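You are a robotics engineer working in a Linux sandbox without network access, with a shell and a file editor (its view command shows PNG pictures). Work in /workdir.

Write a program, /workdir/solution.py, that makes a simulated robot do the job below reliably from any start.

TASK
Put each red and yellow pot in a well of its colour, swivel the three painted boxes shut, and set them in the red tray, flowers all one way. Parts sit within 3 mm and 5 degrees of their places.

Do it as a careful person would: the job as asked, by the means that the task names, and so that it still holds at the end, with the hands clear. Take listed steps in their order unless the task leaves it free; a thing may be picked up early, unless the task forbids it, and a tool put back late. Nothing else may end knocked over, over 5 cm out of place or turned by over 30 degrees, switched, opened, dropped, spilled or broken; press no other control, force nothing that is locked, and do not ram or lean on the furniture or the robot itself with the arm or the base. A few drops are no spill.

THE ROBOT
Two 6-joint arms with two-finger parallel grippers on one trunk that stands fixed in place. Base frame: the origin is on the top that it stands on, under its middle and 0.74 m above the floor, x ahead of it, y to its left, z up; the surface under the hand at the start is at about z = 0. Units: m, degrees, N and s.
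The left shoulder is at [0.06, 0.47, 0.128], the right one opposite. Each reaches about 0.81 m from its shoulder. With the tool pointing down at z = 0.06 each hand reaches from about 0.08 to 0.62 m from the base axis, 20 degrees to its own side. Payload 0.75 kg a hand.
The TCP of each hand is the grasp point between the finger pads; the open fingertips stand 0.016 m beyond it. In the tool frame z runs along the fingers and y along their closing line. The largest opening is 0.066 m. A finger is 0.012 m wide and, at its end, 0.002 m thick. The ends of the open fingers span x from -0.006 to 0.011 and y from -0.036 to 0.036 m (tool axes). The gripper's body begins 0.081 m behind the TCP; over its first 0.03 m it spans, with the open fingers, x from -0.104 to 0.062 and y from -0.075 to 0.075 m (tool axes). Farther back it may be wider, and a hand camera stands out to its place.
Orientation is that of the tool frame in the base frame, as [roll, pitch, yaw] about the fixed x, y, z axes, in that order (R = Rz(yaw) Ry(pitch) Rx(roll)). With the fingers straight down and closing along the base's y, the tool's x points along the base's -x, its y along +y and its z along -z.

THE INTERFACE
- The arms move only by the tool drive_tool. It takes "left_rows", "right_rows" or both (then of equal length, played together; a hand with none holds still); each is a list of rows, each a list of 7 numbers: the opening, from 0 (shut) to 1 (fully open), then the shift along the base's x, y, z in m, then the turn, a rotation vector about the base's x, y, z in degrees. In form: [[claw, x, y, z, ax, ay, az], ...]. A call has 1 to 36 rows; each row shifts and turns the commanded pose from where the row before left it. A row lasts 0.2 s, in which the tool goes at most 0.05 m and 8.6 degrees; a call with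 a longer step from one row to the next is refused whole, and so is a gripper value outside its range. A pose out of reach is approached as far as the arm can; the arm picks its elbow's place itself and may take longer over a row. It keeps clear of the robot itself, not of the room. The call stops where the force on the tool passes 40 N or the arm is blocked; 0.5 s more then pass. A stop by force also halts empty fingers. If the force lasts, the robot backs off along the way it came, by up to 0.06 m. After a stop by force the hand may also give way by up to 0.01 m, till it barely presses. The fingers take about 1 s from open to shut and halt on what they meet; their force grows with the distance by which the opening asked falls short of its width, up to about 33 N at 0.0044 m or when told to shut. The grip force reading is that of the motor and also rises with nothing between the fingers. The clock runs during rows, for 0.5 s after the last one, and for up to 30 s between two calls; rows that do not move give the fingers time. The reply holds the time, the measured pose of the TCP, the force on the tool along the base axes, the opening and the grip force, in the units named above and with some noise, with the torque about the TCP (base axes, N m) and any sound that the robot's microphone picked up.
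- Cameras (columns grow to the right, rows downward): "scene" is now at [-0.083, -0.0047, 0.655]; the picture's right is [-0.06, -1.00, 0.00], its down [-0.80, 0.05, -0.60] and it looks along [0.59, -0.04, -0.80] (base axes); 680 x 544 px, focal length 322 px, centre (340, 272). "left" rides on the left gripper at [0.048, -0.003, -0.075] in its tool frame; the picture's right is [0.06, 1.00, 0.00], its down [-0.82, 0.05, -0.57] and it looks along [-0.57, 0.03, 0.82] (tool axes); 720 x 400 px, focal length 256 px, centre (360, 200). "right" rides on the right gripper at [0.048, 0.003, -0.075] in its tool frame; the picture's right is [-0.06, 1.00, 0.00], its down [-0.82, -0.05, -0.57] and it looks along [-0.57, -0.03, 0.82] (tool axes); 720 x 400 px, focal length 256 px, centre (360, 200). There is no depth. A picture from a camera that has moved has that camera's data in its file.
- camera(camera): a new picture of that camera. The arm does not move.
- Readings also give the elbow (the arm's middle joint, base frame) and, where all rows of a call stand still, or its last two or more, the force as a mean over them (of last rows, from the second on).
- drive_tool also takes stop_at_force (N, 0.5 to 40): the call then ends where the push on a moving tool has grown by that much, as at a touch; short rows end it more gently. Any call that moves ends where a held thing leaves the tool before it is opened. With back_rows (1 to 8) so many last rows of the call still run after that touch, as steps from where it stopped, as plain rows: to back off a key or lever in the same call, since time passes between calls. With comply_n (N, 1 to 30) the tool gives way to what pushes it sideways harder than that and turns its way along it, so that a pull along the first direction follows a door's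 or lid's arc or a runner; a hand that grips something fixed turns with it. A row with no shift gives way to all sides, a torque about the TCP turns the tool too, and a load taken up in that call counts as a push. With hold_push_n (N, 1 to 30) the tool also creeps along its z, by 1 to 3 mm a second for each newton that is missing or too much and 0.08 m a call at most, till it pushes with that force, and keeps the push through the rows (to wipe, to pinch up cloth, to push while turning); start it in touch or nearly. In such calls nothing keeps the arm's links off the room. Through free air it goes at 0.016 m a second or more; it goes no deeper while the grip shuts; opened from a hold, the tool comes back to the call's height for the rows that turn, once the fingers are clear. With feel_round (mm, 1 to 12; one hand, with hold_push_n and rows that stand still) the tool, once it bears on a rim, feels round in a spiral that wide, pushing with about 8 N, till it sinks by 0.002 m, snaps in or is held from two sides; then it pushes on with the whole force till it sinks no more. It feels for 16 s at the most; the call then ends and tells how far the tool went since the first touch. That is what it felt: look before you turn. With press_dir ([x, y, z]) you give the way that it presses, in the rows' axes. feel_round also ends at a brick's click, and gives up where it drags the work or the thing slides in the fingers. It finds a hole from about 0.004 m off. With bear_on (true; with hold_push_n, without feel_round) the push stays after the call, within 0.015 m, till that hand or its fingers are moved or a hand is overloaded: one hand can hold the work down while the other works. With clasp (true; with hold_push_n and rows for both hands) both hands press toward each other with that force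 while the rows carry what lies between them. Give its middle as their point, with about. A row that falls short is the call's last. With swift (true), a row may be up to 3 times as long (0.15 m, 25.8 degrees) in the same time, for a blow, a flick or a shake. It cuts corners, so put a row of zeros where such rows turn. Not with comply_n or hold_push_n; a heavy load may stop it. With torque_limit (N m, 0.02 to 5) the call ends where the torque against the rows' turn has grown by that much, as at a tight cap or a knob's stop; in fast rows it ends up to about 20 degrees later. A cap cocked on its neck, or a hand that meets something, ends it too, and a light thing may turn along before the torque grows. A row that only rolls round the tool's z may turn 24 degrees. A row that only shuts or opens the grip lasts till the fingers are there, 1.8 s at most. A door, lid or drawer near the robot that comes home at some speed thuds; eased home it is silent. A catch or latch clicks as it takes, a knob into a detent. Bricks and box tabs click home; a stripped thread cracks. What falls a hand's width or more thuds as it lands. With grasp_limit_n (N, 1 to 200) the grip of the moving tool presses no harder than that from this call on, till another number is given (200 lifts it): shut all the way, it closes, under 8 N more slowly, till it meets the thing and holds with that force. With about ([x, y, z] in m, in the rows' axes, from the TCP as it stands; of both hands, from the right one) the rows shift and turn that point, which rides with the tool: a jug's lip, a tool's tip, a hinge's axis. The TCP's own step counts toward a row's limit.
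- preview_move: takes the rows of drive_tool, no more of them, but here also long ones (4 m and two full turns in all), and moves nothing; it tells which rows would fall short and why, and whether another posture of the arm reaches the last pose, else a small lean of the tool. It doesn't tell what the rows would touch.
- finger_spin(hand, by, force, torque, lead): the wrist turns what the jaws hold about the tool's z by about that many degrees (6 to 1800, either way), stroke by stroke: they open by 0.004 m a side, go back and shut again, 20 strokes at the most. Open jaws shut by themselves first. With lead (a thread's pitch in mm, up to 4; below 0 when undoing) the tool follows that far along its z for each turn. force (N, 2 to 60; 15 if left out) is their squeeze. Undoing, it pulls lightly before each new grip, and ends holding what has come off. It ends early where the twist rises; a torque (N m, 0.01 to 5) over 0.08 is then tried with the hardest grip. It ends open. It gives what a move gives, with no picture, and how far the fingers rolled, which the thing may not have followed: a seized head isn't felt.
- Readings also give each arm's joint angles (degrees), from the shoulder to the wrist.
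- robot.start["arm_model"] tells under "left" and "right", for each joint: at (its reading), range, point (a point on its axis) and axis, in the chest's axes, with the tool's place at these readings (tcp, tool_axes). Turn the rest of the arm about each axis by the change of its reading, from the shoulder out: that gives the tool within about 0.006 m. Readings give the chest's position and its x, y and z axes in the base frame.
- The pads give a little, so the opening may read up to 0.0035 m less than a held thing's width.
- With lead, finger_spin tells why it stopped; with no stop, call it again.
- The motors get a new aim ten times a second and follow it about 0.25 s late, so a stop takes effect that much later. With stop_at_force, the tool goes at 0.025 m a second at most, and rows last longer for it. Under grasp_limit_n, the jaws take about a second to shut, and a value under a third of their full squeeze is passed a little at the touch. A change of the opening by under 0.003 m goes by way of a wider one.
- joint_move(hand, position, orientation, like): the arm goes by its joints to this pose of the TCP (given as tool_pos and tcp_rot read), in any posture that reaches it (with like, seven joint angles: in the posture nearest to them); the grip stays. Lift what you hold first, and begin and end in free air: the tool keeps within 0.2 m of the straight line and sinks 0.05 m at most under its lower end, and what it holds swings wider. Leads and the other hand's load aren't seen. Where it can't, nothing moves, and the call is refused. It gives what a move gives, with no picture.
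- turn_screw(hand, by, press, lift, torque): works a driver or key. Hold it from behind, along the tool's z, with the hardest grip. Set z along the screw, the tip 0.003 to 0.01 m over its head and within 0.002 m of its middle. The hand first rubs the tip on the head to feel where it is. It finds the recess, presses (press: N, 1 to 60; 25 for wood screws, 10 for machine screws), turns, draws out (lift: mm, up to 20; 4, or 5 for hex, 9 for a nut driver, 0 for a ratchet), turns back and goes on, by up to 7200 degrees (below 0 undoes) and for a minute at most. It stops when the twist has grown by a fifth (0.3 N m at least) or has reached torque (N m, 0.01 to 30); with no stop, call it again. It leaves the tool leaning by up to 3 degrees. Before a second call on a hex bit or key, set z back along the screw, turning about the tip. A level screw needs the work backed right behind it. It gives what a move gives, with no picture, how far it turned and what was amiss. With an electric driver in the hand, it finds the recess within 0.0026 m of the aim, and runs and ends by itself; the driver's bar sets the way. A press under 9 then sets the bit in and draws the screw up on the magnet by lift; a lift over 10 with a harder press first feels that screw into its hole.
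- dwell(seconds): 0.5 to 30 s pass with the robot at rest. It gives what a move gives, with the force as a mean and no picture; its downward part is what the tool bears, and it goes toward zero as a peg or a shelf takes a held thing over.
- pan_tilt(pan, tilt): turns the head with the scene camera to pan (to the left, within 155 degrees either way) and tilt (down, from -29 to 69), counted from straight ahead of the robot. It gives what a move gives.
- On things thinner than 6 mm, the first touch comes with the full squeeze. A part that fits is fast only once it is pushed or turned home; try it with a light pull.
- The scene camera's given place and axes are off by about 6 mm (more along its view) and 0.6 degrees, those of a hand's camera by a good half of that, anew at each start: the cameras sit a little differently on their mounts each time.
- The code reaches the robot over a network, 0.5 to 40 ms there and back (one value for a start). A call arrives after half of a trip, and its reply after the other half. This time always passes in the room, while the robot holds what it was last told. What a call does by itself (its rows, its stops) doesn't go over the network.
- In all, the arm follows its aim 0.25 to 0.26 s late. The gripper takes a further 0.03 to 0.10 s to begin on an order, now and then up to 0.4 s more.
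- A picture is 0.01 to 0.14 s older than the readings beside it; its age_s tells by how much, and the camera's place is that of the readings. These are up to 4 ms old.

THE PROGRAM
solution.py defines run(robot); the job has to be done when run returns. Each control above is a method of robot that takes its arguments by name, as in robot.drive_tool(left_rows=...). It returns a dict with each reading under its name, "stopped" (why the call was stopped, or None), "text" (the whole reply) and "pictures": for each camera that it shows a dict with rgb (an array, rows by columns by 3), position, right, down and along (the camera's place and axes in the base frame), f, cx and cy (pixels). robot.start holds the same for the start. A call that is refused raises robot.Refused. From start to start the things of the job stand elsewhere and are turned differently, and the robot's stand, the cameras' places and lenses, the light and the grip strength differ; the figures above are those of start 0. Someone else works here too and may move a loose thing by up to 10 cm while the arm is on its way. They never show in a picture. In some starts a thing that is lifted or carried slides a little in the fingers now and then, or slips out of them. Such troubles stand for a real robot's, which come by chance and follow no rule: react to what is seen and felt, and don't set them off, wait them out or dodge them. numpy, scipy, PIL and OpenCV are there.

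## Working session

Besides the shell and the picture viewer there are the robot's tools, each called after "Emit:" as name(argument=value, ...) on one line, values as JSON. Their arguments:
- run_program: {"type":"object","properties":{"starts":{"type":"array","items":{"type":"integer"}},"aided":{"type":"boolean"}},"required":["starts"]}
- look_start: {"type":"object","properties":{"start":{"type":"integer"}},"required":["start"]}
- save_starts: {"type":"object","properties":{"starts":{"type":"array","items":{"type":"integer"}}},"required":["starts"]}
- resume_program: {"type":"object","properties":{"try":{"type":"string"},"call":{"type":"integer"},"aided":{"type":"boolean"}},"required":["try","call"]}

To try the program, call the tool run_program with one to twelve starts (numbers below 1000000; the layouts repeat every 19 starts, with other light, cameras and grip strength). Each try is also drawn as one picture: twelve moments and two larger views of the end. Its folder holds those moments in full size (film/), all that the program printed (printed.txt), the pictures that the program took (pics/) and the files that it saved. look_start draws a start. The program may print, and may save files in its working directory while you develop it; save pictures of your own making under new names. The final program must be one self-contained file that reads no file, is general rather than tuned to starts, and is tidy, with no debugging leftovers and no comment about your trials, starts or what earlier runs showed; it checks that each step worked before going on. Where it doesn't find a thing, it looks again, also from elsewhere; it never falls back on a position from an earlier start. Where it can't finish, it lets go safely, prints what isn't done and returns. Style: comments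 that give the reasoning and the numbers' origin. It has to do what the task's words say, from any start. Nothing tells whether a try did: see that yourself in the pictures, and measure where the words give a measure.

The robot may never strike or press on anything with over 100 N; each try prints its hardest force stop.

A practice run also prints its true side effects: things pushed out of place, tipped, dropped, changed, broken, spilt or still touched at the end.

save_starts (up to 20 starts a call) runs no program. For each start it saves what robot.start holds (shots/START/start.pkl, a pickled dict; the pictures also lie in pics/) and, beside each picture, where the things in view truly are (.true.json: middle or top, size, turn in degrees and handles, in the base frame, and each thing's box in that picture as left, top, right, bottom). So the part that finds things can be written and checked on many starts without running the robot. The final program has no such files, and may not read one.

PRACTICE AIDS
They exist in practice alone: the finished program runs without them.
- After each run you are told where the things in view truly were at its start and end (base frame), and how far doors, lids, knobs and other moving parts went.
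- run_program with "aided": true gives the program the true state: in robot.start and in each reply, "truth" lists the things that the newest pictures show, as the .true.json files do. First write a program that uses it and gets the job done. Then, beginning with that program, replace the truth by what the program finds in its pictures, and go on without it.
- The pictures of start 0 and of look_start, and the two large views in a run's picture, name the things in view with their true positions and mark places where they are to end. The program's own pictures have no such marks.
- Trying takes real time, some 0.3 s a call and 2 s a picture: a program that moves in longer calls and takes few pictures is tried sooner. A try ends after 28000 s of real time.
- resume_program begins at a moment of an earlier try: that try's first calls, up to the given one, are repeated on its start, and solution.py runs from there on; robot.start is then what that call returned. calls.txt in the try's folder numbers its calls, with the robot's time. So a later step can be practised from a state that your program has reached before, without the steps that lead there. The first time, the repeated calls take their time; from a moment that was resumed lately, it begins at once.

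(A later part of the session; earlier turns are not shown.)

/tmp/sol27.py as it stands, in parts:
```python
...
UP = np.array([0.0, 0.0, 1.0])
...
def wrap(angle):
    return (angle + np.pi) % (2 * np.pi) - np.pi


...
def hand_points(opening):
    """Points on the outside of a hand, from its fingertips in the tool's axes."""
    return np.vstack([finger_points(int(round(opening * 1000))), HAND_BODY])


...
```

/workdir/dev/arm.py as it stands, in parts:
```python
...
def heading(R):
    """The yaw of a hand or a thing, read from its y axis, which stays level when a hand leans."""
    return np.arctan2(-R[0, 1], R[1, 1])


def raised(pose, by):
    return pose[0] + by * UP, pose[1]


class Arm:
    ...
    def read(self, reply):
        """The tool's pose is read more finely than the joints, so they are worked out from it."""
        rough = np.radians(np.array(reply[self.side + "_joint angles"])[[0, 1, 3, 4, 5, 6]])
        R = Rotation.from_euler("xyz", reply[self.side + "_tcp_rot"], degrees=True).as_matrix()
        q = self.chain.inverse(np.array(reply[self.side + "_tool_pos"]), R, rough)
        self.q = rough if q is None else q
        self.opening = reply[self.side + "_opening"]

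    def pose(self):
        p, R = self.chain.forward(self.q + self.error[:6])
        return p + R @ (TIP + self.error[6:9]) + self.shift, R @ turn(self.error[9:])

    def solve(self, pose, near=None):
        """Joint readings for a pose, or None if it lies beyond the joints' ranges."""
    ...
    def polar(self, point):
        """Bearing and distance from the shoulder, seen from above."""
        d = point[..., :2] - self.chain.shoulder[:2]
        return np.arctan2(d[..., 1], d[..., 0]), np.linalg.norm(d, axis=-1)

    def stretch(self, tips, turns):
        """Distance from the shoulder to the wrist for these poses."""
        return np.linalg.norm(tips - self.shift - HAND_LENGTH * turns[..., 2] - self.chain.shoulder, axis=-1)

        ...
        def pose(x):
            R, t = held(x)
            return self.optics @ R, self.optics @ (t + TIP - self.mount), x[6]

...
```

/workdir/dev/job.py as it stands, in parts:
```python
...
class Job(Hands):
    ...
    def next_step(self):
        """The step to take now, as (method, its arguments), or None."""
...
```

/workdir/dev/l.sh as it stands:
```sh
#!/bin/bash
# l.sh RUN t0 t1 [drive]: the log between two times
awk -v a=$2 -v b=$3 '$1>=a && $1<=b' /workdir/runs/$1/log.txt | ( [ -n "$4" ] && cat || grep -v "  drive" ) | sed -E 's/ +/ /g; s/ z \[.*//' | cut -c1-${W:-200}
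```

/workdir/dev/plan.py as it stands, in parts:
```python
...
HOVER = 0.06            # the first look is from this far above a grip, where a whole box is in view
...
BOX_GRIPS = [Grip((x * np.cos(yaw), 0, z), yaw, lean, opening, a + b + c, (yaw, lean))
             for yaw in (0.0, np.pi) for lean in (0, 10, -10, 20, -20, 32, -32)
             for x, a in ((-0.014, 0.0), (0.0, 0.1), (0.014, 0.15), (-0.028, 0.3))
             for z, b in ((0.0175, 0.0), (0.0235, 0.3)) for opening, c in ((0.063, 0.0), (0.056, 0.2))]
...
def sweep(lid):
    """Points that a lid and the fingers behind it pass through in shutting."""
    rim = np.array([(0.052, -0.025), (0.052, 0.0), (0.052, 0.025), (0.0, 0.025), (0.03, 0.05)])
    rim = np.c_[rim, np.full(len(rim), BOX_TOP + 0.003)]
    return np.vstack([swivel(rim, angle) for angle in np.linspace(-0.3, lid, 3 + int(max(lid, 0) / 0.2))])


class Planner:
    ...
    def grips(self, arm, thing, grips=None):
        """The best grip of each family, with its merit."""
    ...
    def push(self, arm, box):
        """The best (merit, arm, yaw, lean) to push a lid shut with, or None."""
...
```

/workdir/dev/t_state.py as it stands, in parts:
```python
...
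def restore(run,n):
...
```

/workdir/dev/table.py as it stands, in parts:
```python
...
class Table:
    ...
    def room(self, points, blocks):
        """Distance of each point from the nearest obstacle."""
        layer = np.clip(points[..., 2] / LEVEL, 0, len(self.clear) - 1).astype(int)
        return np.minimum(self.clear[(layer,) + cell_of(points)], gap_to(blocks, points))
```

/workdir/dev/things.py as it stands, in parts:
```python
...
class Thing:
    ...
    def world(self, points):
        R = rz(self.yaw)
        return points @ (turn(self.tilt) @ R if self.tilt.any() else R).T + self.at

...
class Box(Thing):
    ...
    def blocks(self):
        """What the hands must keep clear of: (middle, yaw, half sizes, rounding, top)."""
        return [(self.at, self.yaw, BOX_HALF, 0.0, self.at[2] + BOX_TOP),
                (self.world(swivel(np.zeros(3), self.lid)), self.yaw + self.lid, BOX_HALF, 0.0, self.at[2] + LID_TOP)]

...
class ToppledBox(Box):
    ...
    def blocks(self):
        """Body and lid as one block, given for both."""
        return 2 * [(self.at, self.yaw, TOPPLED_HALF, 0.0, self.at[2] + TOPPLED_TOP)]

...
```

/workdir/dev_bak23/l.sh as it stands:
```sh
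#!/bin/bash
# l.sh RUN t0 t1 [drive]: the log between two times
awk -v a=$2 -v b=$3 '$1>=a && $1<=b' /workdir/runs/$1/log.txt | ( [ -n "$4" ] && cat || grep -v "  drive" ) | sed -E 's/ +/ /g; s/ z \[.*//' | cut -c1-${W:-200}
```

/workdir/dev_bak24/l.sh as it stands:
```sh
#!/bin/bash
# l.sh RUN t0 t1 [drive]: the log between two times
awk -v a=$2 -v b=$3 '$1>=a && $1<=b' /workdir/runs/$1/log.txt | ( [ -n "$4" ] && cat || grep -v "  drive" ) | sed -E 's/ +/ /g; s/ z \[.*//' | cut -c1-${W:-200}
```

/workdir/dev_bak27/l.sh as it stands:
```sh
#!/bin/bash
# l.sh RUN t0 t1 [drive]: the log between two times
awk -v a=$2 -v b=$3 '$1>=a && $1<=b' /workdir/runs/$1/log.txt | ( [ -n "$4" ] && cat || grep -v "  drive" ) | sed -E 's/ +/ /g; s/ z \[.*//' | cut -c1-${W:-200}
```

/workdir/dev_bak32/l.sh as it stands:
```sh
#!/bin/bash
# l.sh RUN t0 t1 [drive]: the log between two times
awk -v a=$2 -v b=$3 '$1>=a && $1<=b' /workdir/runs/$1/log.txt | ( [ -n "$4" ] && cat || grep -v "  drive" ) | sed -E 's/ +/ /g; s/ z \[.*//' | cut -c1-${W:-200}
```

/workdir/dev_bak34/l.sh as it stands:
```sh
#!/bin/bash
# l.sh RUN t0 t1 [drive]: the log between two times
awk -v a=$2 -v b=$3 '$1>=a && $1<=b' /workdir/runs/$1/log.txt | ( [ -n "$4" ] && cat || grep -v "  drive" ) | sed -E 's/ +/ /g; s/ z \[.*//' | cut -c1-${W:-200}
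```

```bash
cd /workdir/dev; cat -n view.py; cat t_sur.py lib.py; cat t_hand.py
```

```text
     1	# ---- Pictures: fitting edges and rating colours ----
     2	
     3	class View:
     4	    """A picture, its colour classes, and the camera's place and axes (rows: right, down, along)."""
     5	
     6	    def __init__(self, picture, place=None, axes=None):
     7	        self.rgb = picture["rgb"].astype(np.float32)
     8	        self.label = classify(self.rgb)
     9	        self.f, self.centre = picture["f"], np.array([picture["cx"] - 0.5, picture["cy"] - 0.5])
    10	        self.place = np.array(picture["position"], float) if place is None else place
    11	        if axes is None:
    12	            axes = Rotation.from_matrix([picture["right"], picture["down"], picture["along"]]).as_matrix()
    13	        self.axes = axes
    14	
    15	    def fringe(self):
    16	        """How far from a thing's edge the colours are pure again: about two pixels, and the search's own coarseness."""
    17	        return 0.0035 + 2.4 * self.place[2] / self.f
    18	
    19	    def tint(self, points):
    20	        """Mean logarithm of red, green and blue at these points; NaN if most of them are hidden."""
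    21	        at = self.project(points).astype(np.float32)[None]
    22	        colour = cv2.remap(self.rgb, at[..., 0], at[..., 1], cv2.INTER_LINEAR)[0] + 6.0
    23	        seen = self.labels(at[0]) != HIDDEN
    24	        return np.log(colour[seen]).mean(0) if seen.mean() > 0.5 else np.full(3, np.nan)
    25	
    26	    def redness(self, points):
    27	        return self.tint(points) @ [1.0, -1.0, 0.0]
    28	
    29	    def pixel(self, seen):
    30	        """Pixels of points given in the camera's frame."""
    31	        return self.centre + self.f * seen[..., :2] / np.maximum(seen[..., 2:], 0.005)
    32	
    33	    def project(self, points):
    34	        return self.pixel((points - self.place) @ self.axes.T)
    35	
    36	    def labels(self, pixels):
    37	        rows, cols = self.label.shape
    38	        u, v = np.rint(pixels[..., 0]).astype(int), np.rint(pixels[..., 1]).astype(int)
    39	        inside = (u >= 0) & (u < cols) & (v >= 0) & (v < rows)
    40	        return np.where(inside, self.label[np.clip(v, 0, rows - 1), np.clip(u, 0, cols - 1)], HIDDEN)
    41	
    42	    def hide(self, polygon, margin=0):
    43	        """Leave this part of the picture out of all further fits and ratings."""
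    44	        mask = np.zeros(self.label.shape, np.uint8)
    45	        corners = np.rint(np.clip(polygon, -5000, 5000)).astype(np.int32)
    46	        cv2.fillPoly(mask, [corners], 1)
    47	        if margin:
    48	            cv2.polylines(mask, [corners], True, 1, 2 * margin + 1)
    49	        self.label[mask > 0] = HIDDEN
    50	
    51	
    52	def hull(pixels):
    53	    """Indices of the outline of a convex body, counter-clockwise as the picture shows it."""
    54	    return cv2.convexHull(pixels.astype(np.float32), clockwise=True, returnPoints=False).ravel()
    55	
    56	
    57	def within(polygon, pixels, margin=0.0):
    58	    """Which pixels lie in a convex outline (as hull orders it), widened by the margin."""
    59	    side = np.roll(polygon, -1, 0) - polygon
    60	    outward = np.c_[-side[:, 1], side[:, 0]] / (np.linalg.norm(side, axis=1)[:, None] + 1e-9)
    61	    return (pixels @ outward.T - (polygon * outward).sum(1) < margin).all(1)
    62	
    63	
    64	def among(labels, classes):
    65	    table = np.zeros(8, bool)
    66	    table[list(classes)] = True
    67	    return table[labels]
    68	
    69	
    70	# Kinds of edges: (classes just inside, classes just outside, colour weights of which the inside has more).
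    71	PALE = (WOOD, WHITE)
    72	VISIBLE = (OTHER, TABLE, WOOD, RED, YELLOW, DARK, WHITE)
    73	EDGES = {
    74	    "wood": (PALE, (TABLE, RED, DARK, OTHER), None),
    75	    "lid": (PALE, VISIBLE, (0.0, 1.0, 0.0)),
    76	    "tray": ((RED,), (TABLE, DARK, OTHER), None),
    77	    "pocket": ((RED, DARK), (RED,), (-1.0, 0.0, 0.0)),
    78	    "stripe": (VISIBLE, (RED,), (0.0, 1.0, 0.0)),
    79	    ("ring", RED): (PALE + (RED,), PALE + (YELLOW,), (1.0, -1.0, 0.0)),
    80	    ("ring", YELLOW): (PALE + (YELLOW,), PALE + (RED,), (0.0, 1.0, -1.0)),
    81	    ("well", RED): (VISIBLE, PALE + (RED,), (-1.0, 1.0, 0.0)),
    82	    ("well", YELLOW): (VISIBLE, PALE + (YELLOW,), (0.0, -1.0, 1.0)),
    83	    ("pot", RED): ((RED,), (TABLE, DARK, OTHER) + PALE, None),
    84	    ("pot", YELLOW): ((YELLOW,), (TABLE, DARK, OTHER, RED) + PALE, None),
    85	    ("lip", RED): ((RED,) + PALE, VISIBLE, (1.0, 0.0, 0.0)),
    86	    ("lip", YELLOW): ((YELLOW,) + PALE, VISIBLE, (1.0, 1.0, 0.0)),
    87	    ("mouth", RED): ((RED, DARK, OTHER), (RED,) + PALE, (-1.0, 0.0, 0.0)),
    88	    ("mouth", YELLOW): ((YELLOW, DARK, OTHER, RED), (YELLOW,) + PALE, (-1.0, -1.0, 0.0)),
    89	}
    90	
    91	
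    92	def find_edges(view, pixels, normals, kind, reach):
    93	    """Offsets (px, along the normals) of the nearest fitting edges; NaN where there is none."""
    94	    inner, outer, weights = EDGES[kind]
    95	    s = np.arange(-reach - 2.5, reach + 2.51, 0.5)
    96	    at = pixels[:, None] + normals[:, None] * s[:, None]
    97	    colour = cv2.remap(view.rgb, at[..., 0].astype(np.float32), at[..., 1].astype(np.float32), cv2.INTER_LINEAR)
    98	    label = view.labels(at)
    99	    step = colour[:, 3:-7] - colour[:, 7:-3]            # across two pixels
   100	    strength = np.linalg.norm(step, axis=2) if weights is None else step @ np.array(weights)
   101	    gap = 5 if weights is None else 2                   # mixed colours reach 2.5 px, but painted lines are thinner
   102	    count = len(s) - 10
   103	    valid = among(label[:, 5 - gap:5 - gap + count], inner) & among(label[:, 5 + gap:5 + gap + count], outer)
   104	    peak = np.zeros_like(valid)
   105	    peak[:, 1:-1] = (strength[:, 1:-1] >= strength[:, :-2]) & (strength[:, 1:-1] > strength[:, 2:])
   106	    merit = np.where(valid & peak & (strength > 10), np.sqrt(np.abs(strength)) * np.exp(-(s[5:-5] / reach) ** 2), 0.0)
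   107	    # A parabola through the best step and its neighbours places the edge between the samples.
   108	    k = np.clip(merit.argmax(1), 1, count - 2)
   109	    i = np.arange(len(k))
   110	    a, b, c = strength[i, k - 1], strength[i, k], strength[i, k + 1]
   111	    offset = s[5:-5][k] + 0.25 * (a - c) / np.minimum(a - 2 * b + c, -1e-6)
   112	    return np.where(merit[i, k] > 0, offset, np.nan)
   113	
   114	
   115	def outline(view, solid, seen, spacing):
   116	    """Points and directions along a solid's silhouette, and the silhouette's corners in the picture."""
   117	    order = hull(view.pixel(seen))
   118	    return along(solid[order], spacing), view.pixel(seen[order])
   119	
   120	
   121	def box_edges(view, R, t, lid, in_pocket):
   122	    """Groups of (kind, points, directions, on the lid) that the camera can see of a box. In a pocket its
   123	    sides are shaded and take on the tray's red, so only the top faces' edges can be relied on."""
   124	    def pixels(points, on_lid=False):
   125	        return view.pixel((swivel(points, lid) if on_lid else points) @ R.T + t)
   126	
   127	    (points, ways), body = outline(view, BODY, BODY @ R.T + t, 0.003)
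   128	    (lid_points, lid_ways), cover = outline(view, LID, swivel(LID, lid) @ R.T + t, 0.003)
   129	    if in_pocket:
   130	        points, ways = along(BODY[BODY[:, 2] == BOX_TOP], 0.003)
   131	        keep = ~within(cover, pixels(points), 2.0)
   132	        groups = [("lid", points[keep], ways[keep], False), ("lid", *along(LID[LID[:, 2] == LID_TOP], 0.003), True)]
   133	    else:
   134	        margin = 0.0 if lid < 0.1 else 2.0
   135	        keep, keep_lid = ~within(cover, pixels(points), margin), ~within(body, pixels(lid_points, True), margin)
   136	        groups = [("wood", points[keep], ways[keep], False), ("wood", lid_points[keep_lid], lid_ways[keep_lid], True)]
   137	    for colour, x in WELL_X.items():
   138	        for name, radius in (("ring", RING_R), ("well", WELL_R)):
   139	            points, ways = along(ring(radius, BOX_TOP, 36, x), 0.0035)
   140	            keep = ~within(cover, pixels(points), 3.0)
   141	            groups.append(((name, colour), points[keep], ways[keep], False))
   142	    return groups
   143	
   144	
   145	def tray_edges(view, R, t):
   146	    spacing = 0.004 if np.linalg.norm(t) > 0.35 else 0.002      # a hand's camera sees only short pieces, but large
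   147	    groups = [("tray", *outline(view, TRAY, TRAY @ R.T + t, spacing)[0], False)]
   148	    for y in POCKET_Y:
   149	        groups.append(("pocket", *along(rectangle(POCKET_HALF, TRAY_TOP, (0.0, y)), 1.5 * spacing), False))
   150	    for x in (-STRIPE_X, STRIPE_X):
   151	        groups.append(("stripe", *along(rectangle(STRIPE_HALF, TRAY_TOP, (x, 0.0)), 2 * spacing), False))
   152	    return groups
   153	
   154	
   155	def rim_edges(pot):
   156	    """The inner and the outer edge of a pot's rim, which is all that shows of it in a well."""
   157	    return [((name, pot.colour), *along(pot.posed(ring(radius, POT_H, 24)), radius / 3.8), False)
   158	            for name, radius in (("mouth", MOUTH_R), ("lip", RIM_R))]
   159	
   160	
   161	def pot_edges(view, R, t, pot):
   162	    """The pot's outline, and its mouth if that faces the camera."""
   163	    foot, mouth = pot.posed(np.array([[0.0, 0.0, 0.0], [0.0, 0.0, POT_H]])) @ R.T + t
   164	    body = pot.posed(POT)
   165	    belly = ("pot", pot.colour), *outline(view, body, body @ R.T + t, 0.0025)[0], False
   166	    return [belly, rim_edges(pot)[0]] if unit(foot - mouth) @ unit(mouth) > 0.3 else [belly]
   167	
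   168	
   169	class Fit:
   170	    """Slides a shape's edges onto the picture's. pose(x) gives the shape's (R, t, lid) in the camera's frame;
   171	    x is sought round the guess, with the spread as its covariance, in rounds of ever shorter reach (px).
   172	    share is the part of the edges that fit, and surprise the squared distance from the guess in spreads."""
   173	
   174	    def __init__(self, view, edges, pose, guess, spread, reaches):
   175	        self.x, self.found, self.share, self.merit = np.array(guess, float), 0, 0.0, -np.inf
   176	        self.covariance, self.surprise = spread, 0.0
   177	        prior = np.linalg.inv(spread)
   178	        for reach in reaches:
   179	            if not self.match(view, edges, pose, reach):
   180	                return
   181	            for _ in range(2):
   182	                miss = self.miss(view, pose, self.x)
   183	                J = np.array([self.miss(view, pose, self.x + 1e-5 * e) - miss for e in np.eye(len(guess))]).T / 1e-5
   184	                # Cauchy weights shed wrong edges. Neighbouring edge points err together, by about
   185	                # 0.4 px, so every 5 count as one.
   186	                weight = 1 / (1 + (miss / (0.3 * reach)) ** 2) / (5 * 0.4 ** 2)
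   187	                self.covariance = np.linalg.inv(J.T @ (J * weight[:, None]) + prior)
   188	                self.x -= self.covariance @ (J.T @ (weight * miss) + prior @ (self.x - guess))
   189	        self.found = int((np.abs(self.miss(view, pose, self.x)) < 1.0).sum())
   190	        self.share, self.merit = self.found / self.sought, self.found - 0.5 * (self.sought - self.found)
   191	        self.pose, self.surprise = pose(self.x), (self.x - guess) @ prior @ (self.x - guess)
   192	
   193	    def match(self, view, edges, pose, reach):
   194	        """Pair the shape's visible edge points with edges in the picture; false if too few pair up."""
   195	        R, t, lid = pose(self.x)
   196	        rows, self.sought = [], 0
   197	        for kind, points, ways, on_lid in edges(view, R, t, lid):
   198	            if not len(points):
   199	                continue
   200	            a, b = (view.pixel((swivel(p, lid) if on_lid else p) @ R.T + t) for p in (points, points + 1e-4 * ways))
   201	            way = (b - a) / (np.linalg.norm(b - a, axis=1)[:, None] + 1e-12)
   202	            normals = np.c_[-way[:, 1], way[:, 0]]
   203	            open_ = (view.labels(a + 3 * normals) != HIDDEN) & (view.labels(a - 3 * normals) != HIDDEN)
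   204	            offset = find_edges(view, a, normals, kind, reach)
   205	            good = open_ & np.isfinite(offset)
   206	            self.sought += int(open_.sum())
   207	            rows.append(np.c_[points, np.full(len(a), on_lid), a + normals * offset[:, None], normals][good])
   208	        self.rows = np.vstack(rows) if rows else np.zeros((0, 8))
   209	        return len(self.rows) >= 8
   210	
   211	    def miss(self, view, pose, x):
   212	        """How far (px) each paired point lies from its edge."""
   213	        R, t, lid = pose(x)
   214	        points = np.where(self.rows[:, 3:4] > 0, swivel(self.rows[:, :3], lid), self.rows[:, :3])
   215	        return ((view.pixel(points @ R.T + t) - self.rows[:, 4:6]) * self.rows[:, 6:8]).sum(1)
   216	
   217	
   218	def reward(**values):
   219	    """A table of what each colour class counts for at a probe."""
   220	    names = dict(other=OTHER, table=TABLE, wood=WOOD, red=RED, yellow=YELLOW, dark=DARK, white=WHITE)
   221	    table = np.zeros(8, np.float32)
   222	    for name, value in values.items():
   223	        table[names[name]] = value
   224	    return table
   225	
   226	
   227	ON_BOX = reward(wood=1, white=0.6, yellow=0.3, table=-1, red=-0.5)
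   228	BESIDE_BOX = reward(wood=-1, white=-0.3, table=1, red=0.6, yellow=0.3, other=0.3, dark=0.2)
   229	
   230	
   231	def surround(half, top, gap, spacing):
   232	    """Pairs of points beside a block, at its foot and its top: from any side one of a pair is in view."""
   233	    points = along(rectangle(half + gap, 0.0), spacing)[0]
   234	    return np.stack([points, points + [0, 0, top]], 1)
   235	
   236	
   237	def box_probes(lid, gap):
   238	    """Groups of (points, reward of each colour class there, weight) by which a box is recognised."""
   239	    def clear(points, lid_too):
   240	        flat = points.reshape(len(points), -1)[:, :3]
   241	        local = swivel(flat, -lid) if lid_too else flat
   242	        return (np.abs(local[:, :2]) > BOX_HALF + 0.6 * gap).any(1)
   243	
   244	    rim = along(rectangle(BOX_HALF - 0.003, BOX_TOP), 0.012)[0]
   245	    cover = np.vstack([along(rectangle(BOX_HALF - 0.003, LID_TOP), 0.012)[0], ring(0.012, LID_TOP, 6, -0.02)])
   246	    around, around_lid = surround(BOX_HALF, BOX_TOP, gap, 0.014), surround(BOX_HALF, LID_TOP, gap, 0.014)
   247	    around_lid[:, 0, 2] = BOX_TOP if lid > 0.5 else 0.0
   248	    around_lid = swivel(around_lid, lid)
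   249	    outside = np.vstack([around[clear(around, True)], around_lid[clear(around_lid, False)]])
   250	    groups = [(np.vstack([rim, swivel(cover, lid)])[:, None], ON_BOX, 1.0), (outside, BESIDE_BOX, 1.0),
   251	              (swivel(ring(0.0065, 0.0, 8) + FLOWER, lid)[:, None], reward(red=1, wood=0.2, white=0.1, table=-1), 0.25)]
   252	    for colour, x in WELL_X.items():
   253	        well = np.vstack([ring(0.012, BOX_TOP, 8, x), ring(0.004, BOX_TOP, 3, x)])
   254	        if lid > 1.9 or (lid > 0.9 and colour == RED):
   255	            paint = dict(red=1, yellow=-1) if colour == RED else dict(red=-1, yellow=1)
   256	            groups.append((well[:, None], reward(wood=0.5, other=0.3, white=0.3, table=-1, **paint), 0.25))
   257	    return groups
   258	
   259	
   260	def tray_probes(gap, taken=()):
   261	    """Its red rim, something else round it, and a pale lid over each pocket that is taken."""
   262	    rim = along(rectangle(TRAY_HALF - 0.003, TRAY_TOP), 0.012)[0]
   263	    groups = [(rim[:, None], reward(red=1, wood=0.2, dark=0.2, table=-1), 1.0),
   264	              (surround(TRAY_HALF, TRAY_TOP, gap, 0.012), reward(red=-1, table=1, wood=0.5, other=0.5, dark=0.2), 1.0)]
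   265	    for index in taken:
   266	        lid = along(rectangle(BOX_HALF - 0.002, POCKET_FLOOR + LID_TOP, (0.0, POCKET_Y[index])), 0.008)[0]
   267	        groups.append((lid[:, None], reward(wood=1, white=0.8, red=-1, table=-1), 0.5))
   268	    return groups
   269	
   270	
   271	def pot_probes(colour):
   272	    """A disc of its colour, which ends 4 mm beyond the pot's belly."""
   273	    name, other = ("red", "yellow") if colour == RED else ("yellow", "red")
   274	    inside = np.vstack([ring(0.013, POT_H / 2, 14), ring(0.006, POT_H / 2, 6)])
   275	    outside = np.stack([ring(0.0205, 0.002, 20), ring(0.0205, POT_H - 0.002, 20)], 1)
   276	    return [(inside[:, None], reward(table=-1, white=-0.3, **{name: 1, other: -1}), 1.0),
   277	            (outside, reward(table=1, wood=0.4, other=0.5, dark=0.3, **{name: -1, other: 0.5}), 1.0)]
   278	
   279	
   280	def rate(view, probes, spots, yaw):
   281	    """How well the picture shows the probed shape at each of the spots (n, 3): 1 at best, 0 if unseen."""
   282	    total = np.zeros(len(spots))
   283	    middles = (spots - view.place) @ view.axes.T
   284	    for points, table, weight in probes:
   285	        offsets = points @ (view.axes @ rz(yaw)).T
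   286	        total += weight * table[view.labels(view.pixel(middles[:, None, None] + offsets))].max(2).mean(1)
   287	    return total / sum(weight for _, _, weight in probes)
   288	
   289	
   290	def search(view, probes, spots, yaws):
   291	    """For every spot the best rating and the yaw that gives it."""
   292	    ratings = np.array([rate(view, probes, spots, yaw) for yaw in yaws])
   293	    return ratings.max(0), np.asarray(yaws)[ratings.argmax(0)]
   294	
   295	
   296	def grid(centre, radius, spacing, z=0.0):
   297	    """Evenly spaced spots within a circle."""
   298	    steps = np.arange(-int(radius / spacing), int(radius / spacing) + 1) * spacing
   299	    offsets = np.stack(np.meshgrid(steps, steps), -1).reshape(-1, 2)
   300	    offsets = offsets[np.linalg.norm(offsets, axis=1) <= radius + 1e-9]
   301	    return np.c_[offsets + centre[:2], np.full(len(offsets), z)]
exec(open('lib.py').read())
import json,sys
def drawthings(v,things,Z=2):
    im=cv2.resize(v.rgb.astype('u1')[...,::-1],None,fx=Z,fy=Z,interpolation=cv2.INTER_CUBIC).copy()
    for t in things:
        for s in t.solids():
            p=v.project(t.world(s)); cv2.polylines(im,[np.rint((p[hull(p)]+.5)*Z-.5).astype('i4')],True,(255,255,0),1)
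        if isinstance(t,Box): cv2.circle(im,tuple(np.rint((v.project(t.world(swivel(FLOWER,t.lid)))+.5)*Z).astype(int)),3,(255,0,0),-1)
    return im
if __name__=='__main__':
  ims=[]
  for s in range(19):
    S=pickle.load(open(f'../shots/{s}/start.pkl','rb')); T=json.load(open(f'../shots/{s}/pics/000_scene.true.json'))
    T=T if isinstance(T,list) else T.get('things',T)
    t0=time.time(); v=View(S['pictures']['scene']); bd=find_backdrop(v); al=distance_to(bd)>0.012
    B=find_boxes(v,al,[LID_OPEN,0.0])
    for b in B: b.hide_in(v,1)
    tr=find_tray(v,al)
    if tr: tr.hide_in(v,1)
    P=find_pots(v,al,RED)+find_pots(v,al,YELLOW); t1=time.time()-t0
    def near(t):
        c=[x for x in T if t.name in x['name'] and 'lid' not in x['name']]
        if not c: return 'none'
        x=min(c,key=lambda x:np.linalg.norm(np.array(x['centre'][:2])-t.at[:2])); d=np.linalg.norm(np.array(x['centre'][:2])-t.at[:2])*1000
        if d>30: return 'FALSE(%.2f,%.2f)'%tuple(t.at[:2])
        return '%.0f'%d+('' if t.round else '/%.0fd'%np.degrees(wrap(t.yaw-np.radians(x['yaw']+(90 if t.name=='tray' else 0)))))+('/l%.0f'%np.degrees(t.lid) if t.name=='box' else '')
    print(s,'%.1fs'%t1,' '.join('%s:%s[%.2f %.2f]'%(t.name[0],near(t),t.rating,t.share) for t in B))
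    im=drawthings(v,B+[tr]*(tr is not None)+P,1); u=np.rint(v.project(CELLS[bd])).astype(int); u=u[(u[:,0]>=0)&(u[:,0]<680)&(u[:,1]>=0)]; im[u[:,1],u[:,0],1]=0
    ims.append(im[180:440,130:580])
  mosaic(ims,4)
import os
for _f in ['head','kin','lab','shapes','view','hand','things','survey']: exec(open(f'/workdir/dev/{_f}.py').read())
np.set_printoptions(precision=2,suppress=True,linewidth=170)
def tool(r,h): return np.array(r[h+'_tool_pos']),Rotation.from_euler('xyz',r[h+'_tcp_rot'],degrees=True).as_matrix()
def mount(r,h):
    v=View(r['pictures'][h]); p,R=tool(r,h); return R.T@(v.place-p), v.axes@R
def mosaic(ims,n,f='/workdir/v/a.png'):
    ims=list(ims)
    while len(ims)%n: ims.append(ims[0]*0)
    cv2.imwrite(f,np.vstack([np.hstack(ims[i:i+n]) for i in range(0,len(ims),n)]))
import sys,json,os,re,glob; os.chdir('/tmp'); exec(open('/workdir/solution.py').read())
class Rb: pass
_A={}
def hand(run,n):
    """arm and view as they were at picture n"""
    r=pickle.load(open(f'/workdir/runs/{run}/d/{int(n):03d}.pkl','rb')); pic=dict(r['pic'],rgb=cv2.imdecode(r['png'],1))
    if r['side'] not in _A:
        rb=Rb(); rb.start=pickle.load(open('/workdir/shots/0/start.pkl','rb')); _A[r['side']]=Arm(rb,r['side'])
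    a=copy.copy(_A[r['side']]); a.q,a.error,a.doubt,a.opening,a.mount,a.optics=r['q'],r['error'].copy(),r['doubt'],r['opening'],r['mount'],r['optics']; a.shift=np.zeros(3)
    tip,R=a.pose(); a.shift=r['place']-(tip+R@(a.mount-TIP))
    v=View(pic,r['place'],r['axes'])
    for side in (-1,1): v.hide(v.pixel((finger_outline(a.opening,side)-a.mount)@a.optics.T),4)
    os.makedirs('d',exist_ok=True); DEV['n']=int(n); DEV['im']=np.ascontiguousarray(pic['rgb'][...,::-1]).copy(); DEV['name']='/tmp/d/%03d'%int(n)
    return a,v,r
def fits(run):
    for l in open(f'/workdir/runs/{run}/log.txt'):
        m=re.match(r'\s*\d+\s+fit #(\d+) (.*) share (\S+) n (\d+) \[(.*)\]',l)
        if m: yield int(m[1]),m[2],float(m[3]),int(m[4]),np.array(m[5].split(),float)
```

```bash
cd /workdir/dev; cat t_stuck.py t_state.py; cat hand.py | head -60
```

```text
import sys; A=sys.argv[1:]; sys.argv=['x']; __name__='t'
exec(open('/workdir/dev/t_plan.py').read())
ims=[]
for s in map(int,A):
    job=setup(s); tb=job.table; print(s,simulate(job,False)); 
    print(' pots',[(p.name,np.round(p.at[:2]*1000),[round(max([m for m,_ in job.planner.grips(a,p)],default=-9),2) for a in job.arms]) for p in tb.pots])
    print(' boxes',[(np.round(b.at[:2]*1000),b.filled,[round(max([m for m,_ in job.planner.grips(a,b)],default=-9),2) for a in job.arms]) for b in tb.boxes])
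    pic=job.robot.start['pictures']['scene']; os.makedirs('d',exist_ok=True); DEV['n']=0; dev_survey(View(pic),tb,pic); ims.append(cv2.imread('d/001.jpg')[60:460])
cv2.imwrite('/workdir/v/a.png',np.hstack(ims))
# restores the table from a run's survey picture: t_state.py RUN n
import sys,json,os; os.chdir('/tmp'); exec(open('/workdir/solution.py').read())
class Rb: pass
def load(run,n):
    r=pickle.load(open(f'/workdir/runs/{run}/d/{int(n):03d}.pkl','rb')); pic=dict(r['pic'],rgb=cv2.imdecode(r['png'],1)); return r,pic
def restore(run,n):
    s=int(run.split('start')[1])%19
    rb=Rb(); rb.start=pickle.load(open(f'/workdir/shots/{s}/start.pkl','rb')); job=Job(rb); [setattr(a,"calibrated",True) for a in job.arms]; tb=job.table
    r,pic=load(run,n)
    for at,yaw,lid,filled,shut,seated in r['boxes']:
        b=Box(at,yaw,lid); b.filled,b.shut,b.seated=filled,shut,seated; tb.boxes.append(b)
    v=View(pic); tb.allowed=distance_to(find_backdrop(v))>0.012; tb.tray=find_tray(v,tb.allowed)
    for b in tb.boxes: tb.relate(b)
    tb.survey(v); os.makedirs('d',exist_ok=True); DEV['n']=0; dev_survey(v,tb,pic)
    return job
if __name__=='__main__':
    job=restore(*sys.argv[1:3]); t0=time.time(); step=job.next_step(); print(open('log.txt').read(), step and describe(step), time.time()-t0)
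# ---- The hand ----

# The fingers in the tool's frame, measured in the hand cameras' pictures: their ends, and how
# their edges run per metre of height above the end.
TIP_Z, TIP_NEAR, TIP_FAR, TIP_THICK = 0.016, 0.0088, -0.0017, 0.002
TIP = np.array([(TIP_NEAR + TIP_FAR) / 2, 0.0, TIP_Z])      # midway between the fingertips
OUTER_EDGE, INNER_EDGE = np.array([0.21, 0.42, -1.0]), np.array([-0.365, 0.10, -1.0])


def finger_outline(opening, side):
    """One finger's contour as its camera sees it, from the knuckle round the tip and back."""
    near, far = np.array([TIP_NEAR, opening / 2, TIP_Z]), np.array([TIP_FAR, opening / 2, TIP_Z])
    knuckle = near + [0, 0.0005, 0] + 0.054 * OUTER_EDGE
    points = [knuckle + [0, 0.08, 0], knuckle, near + [0, 0.0005, 0], near, far, far + 0.085 * INNER_EDGE,
              far + 0.085 * INNER_EDGE + [0, 0.2, 0]]
    return np.array(points) * [1, side, 1]


def locate_mount(view, place, axes, opening):
    """The hand camera's true place in the tool's frame, from the open fingertips in its picture."""
    light = cv2.GaussianBlur(view.rgb.max(2), (0, 0), 0.7)
    points, normals = [], []
    for side in (-1, 1):
        _, knuckle, outer, near, far, root, _ = finger_outline(opening, side)
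        for a, b in ((outer + 0.25 * (knuckle - outer), outer), (near, far), (far, far + 0.15 * (root - far))):
            line = a + (b - a) * np.linspace(0.1, 0.9, 12)[:, None]
            way = unit(np.diff(view.pixel((np.array([a, b]) - place) @ axes.T), axis=0)[0])
            points.append(line)
            normals.append(np.tile(side * np.array([-way[1], way[0]]), (12, 1)))
    points, normals = np.vstack(points), np.vstack(normals)

    def contrast(shifts, gap):
        at = view.pixel((points - place - shifts[:, None]) @ axes.T)
        outside, inside = (map_coordinates(light, (at + s * gap * normals)[..., ::-1].transpose(2, 0, 1), order=1)
                           for s in (1, -1))
        return np.tanh(np.log((outside + 5) / (inside + 5)) / 1.5).mean(1)

    best = np.zeros(3)
    for radius, gap in ((0.012, 3.0), (0.002, 1.2), (0.0004, 0.8)):     # the mount is off by a few millimetres
        steps = np.linspace(-radius, radius, 17)
        shifts = best + np.stack(np.meshgrid(steps, steps, steps), -1).reshape(-1, 3)
        best = shifts[contrast(shifts, gap).argmax()]
    return place + best


@functools.lru_cache(maxsize=64)
def finger_points(millimetres):
    """Points on the outside of both fingers at this opening."""
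    points = []
    for h in (0.0, 0.006, 0.012, 0.02, 0.03, 0.045, 0.06, 0.08):
        near, far = TIP_NEAR - TIP[0] + OUTER_EDGE[0] * h, TIP_FAR - TIP[0] + INNER_EDGE[0] * h
        inner = millimetres / 2000
        outer = inner + TIP_THICK + min(OUTER_EDGE[1] * h, 0.024)       # the flare ends at the knuckle
        points += [(x, side * y, -h) for side in (-1, 1)
                   for x, y in ((near, outer), (0.0, outer), (far, outer), (near, inner), (far, inner))]
    return np.array(points)


# The gripper's body within the spans that the task gives, split up as the other hand's camera shows
# it: the rail, the camera, the bracket opposite the camera, and the wrist.
```

```bash
cd /workdir/dev; cat > t_dead.py <<'E'
import sys; A=sys.argv[1:]; __name__='t'
exec(open('/workdir/dev/t_state.py').read())
job=restore(A[0],A[1]); tb=job.table; pl=job.planner
print(open('log.txt').read())
for b in tb.boxes:
    if b.shut: continue
    print('box',b.at*1000,np.degrees([b.yaw,b.lid]),'sweep room',tb.room(b.world(sweep(b.lid)),tb.blocks([b])).min())
    for arm in job.arms:
        print(arm.side,'push',pl.push(arm,b),'grips',[(round(m,2),g.point*1000,np.degrees([g.yaw,g.lean])) for m,g in pl.grips(arm,b)])
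    arm=job.arms[1]
    poses=[g.pose(b) for g in BOX_GRIPS]; tips,turns=np.array([p for p,_ in poses]),np.array([R for _,R in poses])
    st=arm.stretch(tips+HOVER*UP,turns)
    for k in np.argsort(st)[:60:4]:
        g=BOX_GRIPS[k]; h=tips[k]+hand_points(g.opening)@turns[k].T
        print(g.point*1000,np.degrees([g.yaw,g.lean]),g.opening,'stretch %.3f room %.4f twist %.2f'%(st[k],tb.room(h,tb.blocks([b])).min(),abs(wrap(heading(turns[k])-arm.polar(tips[k])[0]))), arm.solve(poses[k]) is not None, arm.solve(raised(poses[k],HOVER)) is not None)
print(job.next_step())
E
python3 t_dead.py 038_start4021 66
```

```text
    0 SURVEY #1 cpu 11 b(389,266,115,l0RYS|0.99 0.88) b(169,170,-5,l0RYS|1.00 0.87) b(625,-226,132,l130RY|0.80 0.47) t(334,16,5|0.00 0.00)

box [ 624.7 -226.1    0. ] [131.5 130. ] sweep room 0.024000000208616257
left push None grips []
right push None grips []
[28.   0.  17.5] [180.  32.] 0.063 stretch 0.601 room 0.0000 twist 1.29 True True
[14.   0.  17.5] [  0. -32.] 0.056 stretch 0.602 room 0.0000 twist 1.87 True True
[14.   0.  23.5] [180.  32.] 0.063 stretch 0.603 room 0.0088 twist 1.27 True True
[ 0.   0.  17.5] [  0. -32.] 0.056 stretch 0.604 room 0.0040 twist 1.89 True True
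[-0.   0.  23.5] [180.  32.] 0.056 stretch 0.605 room 0.0224 twist 1.25 True True
[-14.    0.   17.5] [  0. -32.] 0.063 stretch 0.606 room 0.0056 twist 1.91 True True
[-14.    0.   23.5] [180.  32.] 0.056 stretch 0.607 room 0.0368 twist 1.23 True False
[-28.    0.   17.5] [  0. -32.] 0.063 stretch 0.608 room 0.0120 twist 1.93 True False
[28.   0.  17.5] [180.  20.] 0.063 stretch 0.610 room 0.0352 twist 1.30 True False
[14.   0.  17.5] [  0. -20.] 0.063 stretch 0.612 room 0.0000 twist 1.87 True False
[14.   0.  23.5] [180.  20.] 0.063 stretch 0.614 room 0.0440 twist 1.27 True False
[ 0.   0.  17.5] [  0. -20.] 0.063 stretch 0.615 room 0.0168 twist 1.89 True False
[-0.   0.  23.5] [180.  20.] 0.056 stretch 0.616 room 0.0559 twist 1.25 True False
[-14.    0.   17.5] [  0. -20.] 0.056 stretch 0.618 room 0.0144 twist 1.91 False False
[28.   0.  17.5] [180.  10.] 0.056 stretch 0.619 room 0.0480 twist 1.30 False False
None
```

```bash
cd /workdir/runs; grep -E 'STEP|TROUBLE|SABOT|seat check|corners|dipped|lowered|ON RIM' 038_start4025/log.txt | awk '$1>425' | sed -E 's/ +/ /g' | cut -c1-200; grep -B1 "seat check" 038_start4025/log.txt | grep fit | sed -E 's/ +/ /g'
```

```text
 432 STEP seat left box (356,67)->(337,131) merit 1.52 grip x0 z18 yaw 0 lean 0 open 63
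 452 SABOTAGE box 17 25
 458 dipped [-0.7 -0.2 11.8]
 458 corners [3.7 3.4 2.9 3.2]
 465 STEP look_over left 
 471 seat check [6.3 6. 3.9 4.2] [-1.8 0. 5.1] share 0.89 lid -0.1
 476 STEP seat left box (273,276)->(334,-6) merit 1.51 grip x-14 z18 yaw 0 lean 10 open 63
 504 dipped [-0.4 0.7 10.8]
 506 lowered [ 0.8 -0.9 2.9]
 506 corners [5.4 5.4 5.1 5.1]
 514 STEP look_over left 
 520 seat check [6.9 6.6 6.2 6.5] [-2.1 -0.1 6.5] share 0.90 lid -0.1
 520 seat check [ 1.7 0.8 -0.1 0.8] [ 0.6 -0.9 0.8] share 0.99 lid 0.1
 524 STEP carry_aside left box (374,-149)->(164,-16) merit 0.76 grip x28 z18 yaw 180 lean 32 open 63
 552 lowered [0.5 0.3 1.4]
 560 STEP seat left box (166,-15)->(335,62) merit 0.93 grip x14 z18 yaw 180 lean 0 open 63
 588 dipped [-1. -0.8 9.3]
 590 lowered [-1. -1.1 1. ]
 590 corners [2. 2. 2.2 2.2]
 600 STEP look_over left 
 606 seat check [6.7 5.9 4.6 5.4] [-2.1 0.2 5.7] share 0.85 lid -0.1
 606 seat check [ 1.8 0.6 -0.3 0.9] [ 0.7 -1. 0.8] share 1.00 lid 0.2
 606 seat check [1. 0.4 0.3 1. ] [-0.3 -0.5 0.7] share 0.98 lid 0.5
 471 fit #89 box share 0.89 n 63 [336.6 132.6 -1. -0.1 -4.9 -2.4 0.3 0.8 2.1 0.7]
 520 fit #98 box share 0.90 n 61 [335. 130.8 -1.3 -0.1 -6.3 -0.3 0.3 0.9 1.6 0.7]
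 520 fit #98 box share 0.99 n 77 [334.8 -5.7 -1.3 0.1 -1. -0.9 0.7 0.6 1.1 0.7]
 606 fit #112 box share 0.85 n 58 [334.8 130.7 -1.4 -0.1 -5.6 -1.5 0.5 1. 2.3 0.7]
 606 fit #112 box share 1.00 n 77 [334.3 -7. -1.4 0.2 -0.8 -1. 0.7 0.6 1.1 0.7]
 606 fit #112 box share 0.98 n 92 [334.7 60.9 -1.4 0.5 -0.7 -0. 0.4 0.5 1. 0.7]
```

```bash
cd /workdir/runs; W=190 ../dev/l.sh 038_start4023 462 660 | grep -v "travel\|offset" | head -90
```

```text
 463 gripped box 0.047 [-1.1 1.5 0.3] [-11.9 0. 16.4]
 467 fit #90 hold box share 0.78 n 76 [ 0.9 -0. 0.1 0.1 -0.1 -0.3 -0. ]
 467 fit #90 tray share 0.96 n 159 [357.5 67.9 -88.5 0. 0.3 0.1 -0.2 0.5 0.3 0.1]
 469 fit #91 hold box share 0.87 n 84 [-0.1 -0. -0.4 -0.2 0.5 -0.1 -0. ]
 469 fit #91 tray share 0.93 n 85 [356.1 68.7 -88. 0. 0.2 0. -0.1 0.4 0.1 0.1]
 474 SABOTAGE box 11 25
 478 dip [ 0. -0.1 0.6 0.1 -0.8 -0.2] 1.1
 478 dipped [ 2. -1.7 13.9]
 478 fit #92 hold box share 0.50 n 51 [ 1.4 -0. 10.6 0.2 0.8 0.5 0.7]
 478 corners [2.1 3. 3.1 2.3]
 487 SURVEY #93 cpu 76 b(357,69,93,l0RYST|1.00 1.00) b(425,72,93,l0RYST|1.00 0.87) b(289,65,93,l1RYS|1.00 0.97) t(357,69,-87|0.00 0.00)
 487 STEP look_over left 
 492 fit #94 tray share 0.89 n 189 [356.4 66.8 -90.5 0. -0.3 -0.2 0.1 0.9 0.4 0. ]
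 492 fit #94 box share 0.98 n 92 [357.1 67.3 89.5 -0.2 0.3 0.7 -0.3 1. 0.5 0.7]
 492 seat check [-0.9 0.7 0.4 -1.2] [ 0.2 0.6 -0.3] share 0.98 lid -0.2
 492 fit #94 box share 0.95 n 72 [423.5 67.6 89.3 -0.4 -2. 0.6 -1.6 0.9 0.8 0.4]
 492 seat check [2. 3.4 2. 0.5] [-0.8 -0.2 2. ] share 0.95 lid -0.4
 492 fit #94 box share 0.93 n 78 [300.1 69.1 89.6 1.1 -4.8 1.9 17.4 0.8 0.5 0.7]
 492 seat check [-2.2 1. 15.2 12. ] [-1.9 -0.2 6.5] share 0.93 lid 1.1
 492 TROUBLE a box is not seen to lie shut and flat in its pocket 
 497 SURVEY #95 cpu 77 b(357,69,93,l0RYST|1.00 1.00) b(425,72,93,l0RYST|1.00 0.87) b(289,65,93,l1RYS|1.00 0.97) t(357,69,-87|0.00 0.00)
 497 STEP carry_aside left box (289,65)->(164,64) merit 1.02 grip x14 z18 yaw 180 lean 0 open 56
 503 fit #96 box share 0.98 n 91 [298.9 64.8 89.3 -0.2 -6.1 -0.9 15.2 2.3 1. 2.8]
 505 fit #97 box share 0.93 n 87 [291.1 63.9 90.6 -1.1 3.9 0.8 17.6 2.2 1. 2.8]
 510 fit #98 box share 0.94 n 77 [291.4 64.1 90.6 -1.1 -0.8 0.3 16.9 2.2 1. 2.8]
 513 gripped box 0.051 [-0.6 0.1 -1. ] [-14.7 0.1 13. ]
 514 TROUBLE the left hand has no proper hold of the box 
 519 SURVEY #99 cpu 81 b(357,68,93,l0RYST|1.00 1.00) b(425,72,93,l0RYST|1.00 0.87) b(289,65,93,l1RYS|1.00 0.97) t(357,68,-87|0.00 0.00)
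 519 STEP carry_aside left box (289,65)->(148,64) merit 0.81 grip x-14 z18 yaw 0 lean 0 open 56
 527 fit #100 box share 0.95 n 89 [293.6 66.1 90. -0.4 -4. -1.1 16.9 2.3 1. 2.8]
 529 fit #101 box share 0.75 n 80 [288.9 61.8 93.9 -3.3 -3.2 1.8 14.5 0.5 0.2 0.4]
 533 fit #102 box share 0.83 n 78 [288.8 62.5 92.8 -2.5 0.9 0.9 15.8 0.3 0.2 0.2]
 535 gripped box 0.0488 [-0.8 -0.3 0.3] [-14.1 -0.1 14.9]
 535 SABOTAGE box 7 12
 540 TROUBLE the box slipped out of the left hand 
 546 SURVEY #103 cpu 87 b(355,70,94,l0RYST|1.00 1.00) b(423,74,94,l0RYST|1.00 0.87) b(173,47,116,l0RYS|0.88 0.66) t(355,70,-86|0.00 0.00)
 546 STEP seat right box (173,47)->(287,65) merit 0.85 grip x-14 z18 yaw 0 lean 10 open 63
 554 fit #104 box share 0.60 n 64 [171.8 51.9 106.9 6.2 1. 0.1 -0. 0.4 0.5 0.3]
 554 TROUBLE a lid has come ajar 
 560 SURVEY #105 cpu 90 b(355,70,94,l0RYST|1.00 1.00) b(423,74,94,l0RYST|1.00 0.87) b(174,48,116,l2RY|0.88 0.66) t(355,70,-86|0.00 0.00)
 560 STEP carry_aside left box (174,48)->(148,32) merit 1.80 grip x-14 z18 yaw 180 lean 0 open 63
 569 fit #106 box share 0.66 n 48 [166.4 45.2 107.8 2.3 -0.2 0. 0. 0.4 0.5 0.3]
 570 fit #107 box share 0.69 n 50 [170.6 46.5 107.5 2.5 -0.5 0. 0. 0.2 0.4 0.2]
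 573 fit #108 box share 0.76 n 50 [171. 45.5 108. 2.2 0. 0.1 0. 0.1 0.3 0.2]
 580 gripped box 0.0461 [2. 0.9 3.5] [16.2 -0. 17.4]
 581 fit #109 hold box share 0.80 n 39 [-2.3 -0.8 -0.5 0.1 0.1 1.4 -1.7]
 584 lowered [0.4 0.7 1.4]
 592 SURVEY #110 cpu 103 b(356,70,94,l0RYST|1.00 1.00) b(423,74,94,l0RYST|1.00 0.87) b(385,-692,91,l-0RY|0.66 0.45) t(356,70,-86|0.00 0.00)
 592 STEP carry_aside right box (385,-692)->(388,-288) merit 0.66 grip x14 z18 yaw 180 lean 32 open 63
 608 fit #111 box share 0.51 n 48 [ 382.5 -708.3 87.9 1.5 -2.8 1.1 -0.3 0.7 2.1 0.3]
 610 fit #112 box share 0.56 n 50 [ 382.4 -703.2 88.3 1.4 -1.3 0.5 -0.3 0.3 1. 0.2]
 614 fit #113 box share 0.52 n 46 [ 381.6 -696.8 88. 1.8 -0.1 -0. -0.4 0.2 2.3 0.3]
 619 STOP right t: 618.8 | left_tool_pos: [0.2661, 0.4717, 0.2645] | left_tcp_rot: [-177.1, -0.8, -178.9] | left_wrist_force: [-0.3, -0.6, -1.0] | left_moment: [-0.04, -0.01, 0.07] | left_op
 619 TROUBLE the right arm was stopped: stopped in row 5 (right hand): the force on the tool passed its limit at 40 N (the readings are from after the stop); the commanded pose is now the me
 624 SURVEY #114 cpu 116 b(356,70,94,l0RYST|1.00 1.00) b(423,74,94,l0RYST|1.00 0.87) b(384,-693,92,l-1RY|0.66 0.44) t(356,70,-86|0.00 0.00)
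 624 STEP carry_aside right box (384,-693)->(228,-320) merit 0.54 grip x0 z18 yaw 0 lean -10 open 63
 640 fit #115 box share 0.58 n 45 [ 382. -696.7 91.1 -1.1 -0.2 -0. -0. 2.2 1.2 2.8]
 642 fit #116 box share 0.59 n 44 [ 383.5 -694.3 91. -1.1 -0.1 0. -0. 2.2 1.2 2.8]
 649 STOP right t: 649.3 | left_tool_pos: [0.2663, 0.4719, 0.2645] | left_tcp_rot: [-177.1, -0.8, -178.9] | left_wrist_force: [-0.3, -0.3, -0.6] | left_moment: [-0.02, -0.01, 0.0] | left_ope
 649 TROUBLE the right arm was stopped: stopped in row 5 (right hand): the force on the tool passed its limit at 44 N (the readings are from after the stop); the commanded pose is now the me
 654 SURVEY #117 cpu 128 b(356,70,94,l0RYST|1.00 1.00) b(424,74,94,l0RYST|1.00 0.87) b(385,-693,-89,l-0RY|0.67 0.47) t(356,70,-86|0.00 0.00)
 654 STEP carry_aside right box (385,-693)->(388,-288) merit 0.35 grip x-14 z18 yaw 0 lean 32 open 56
```

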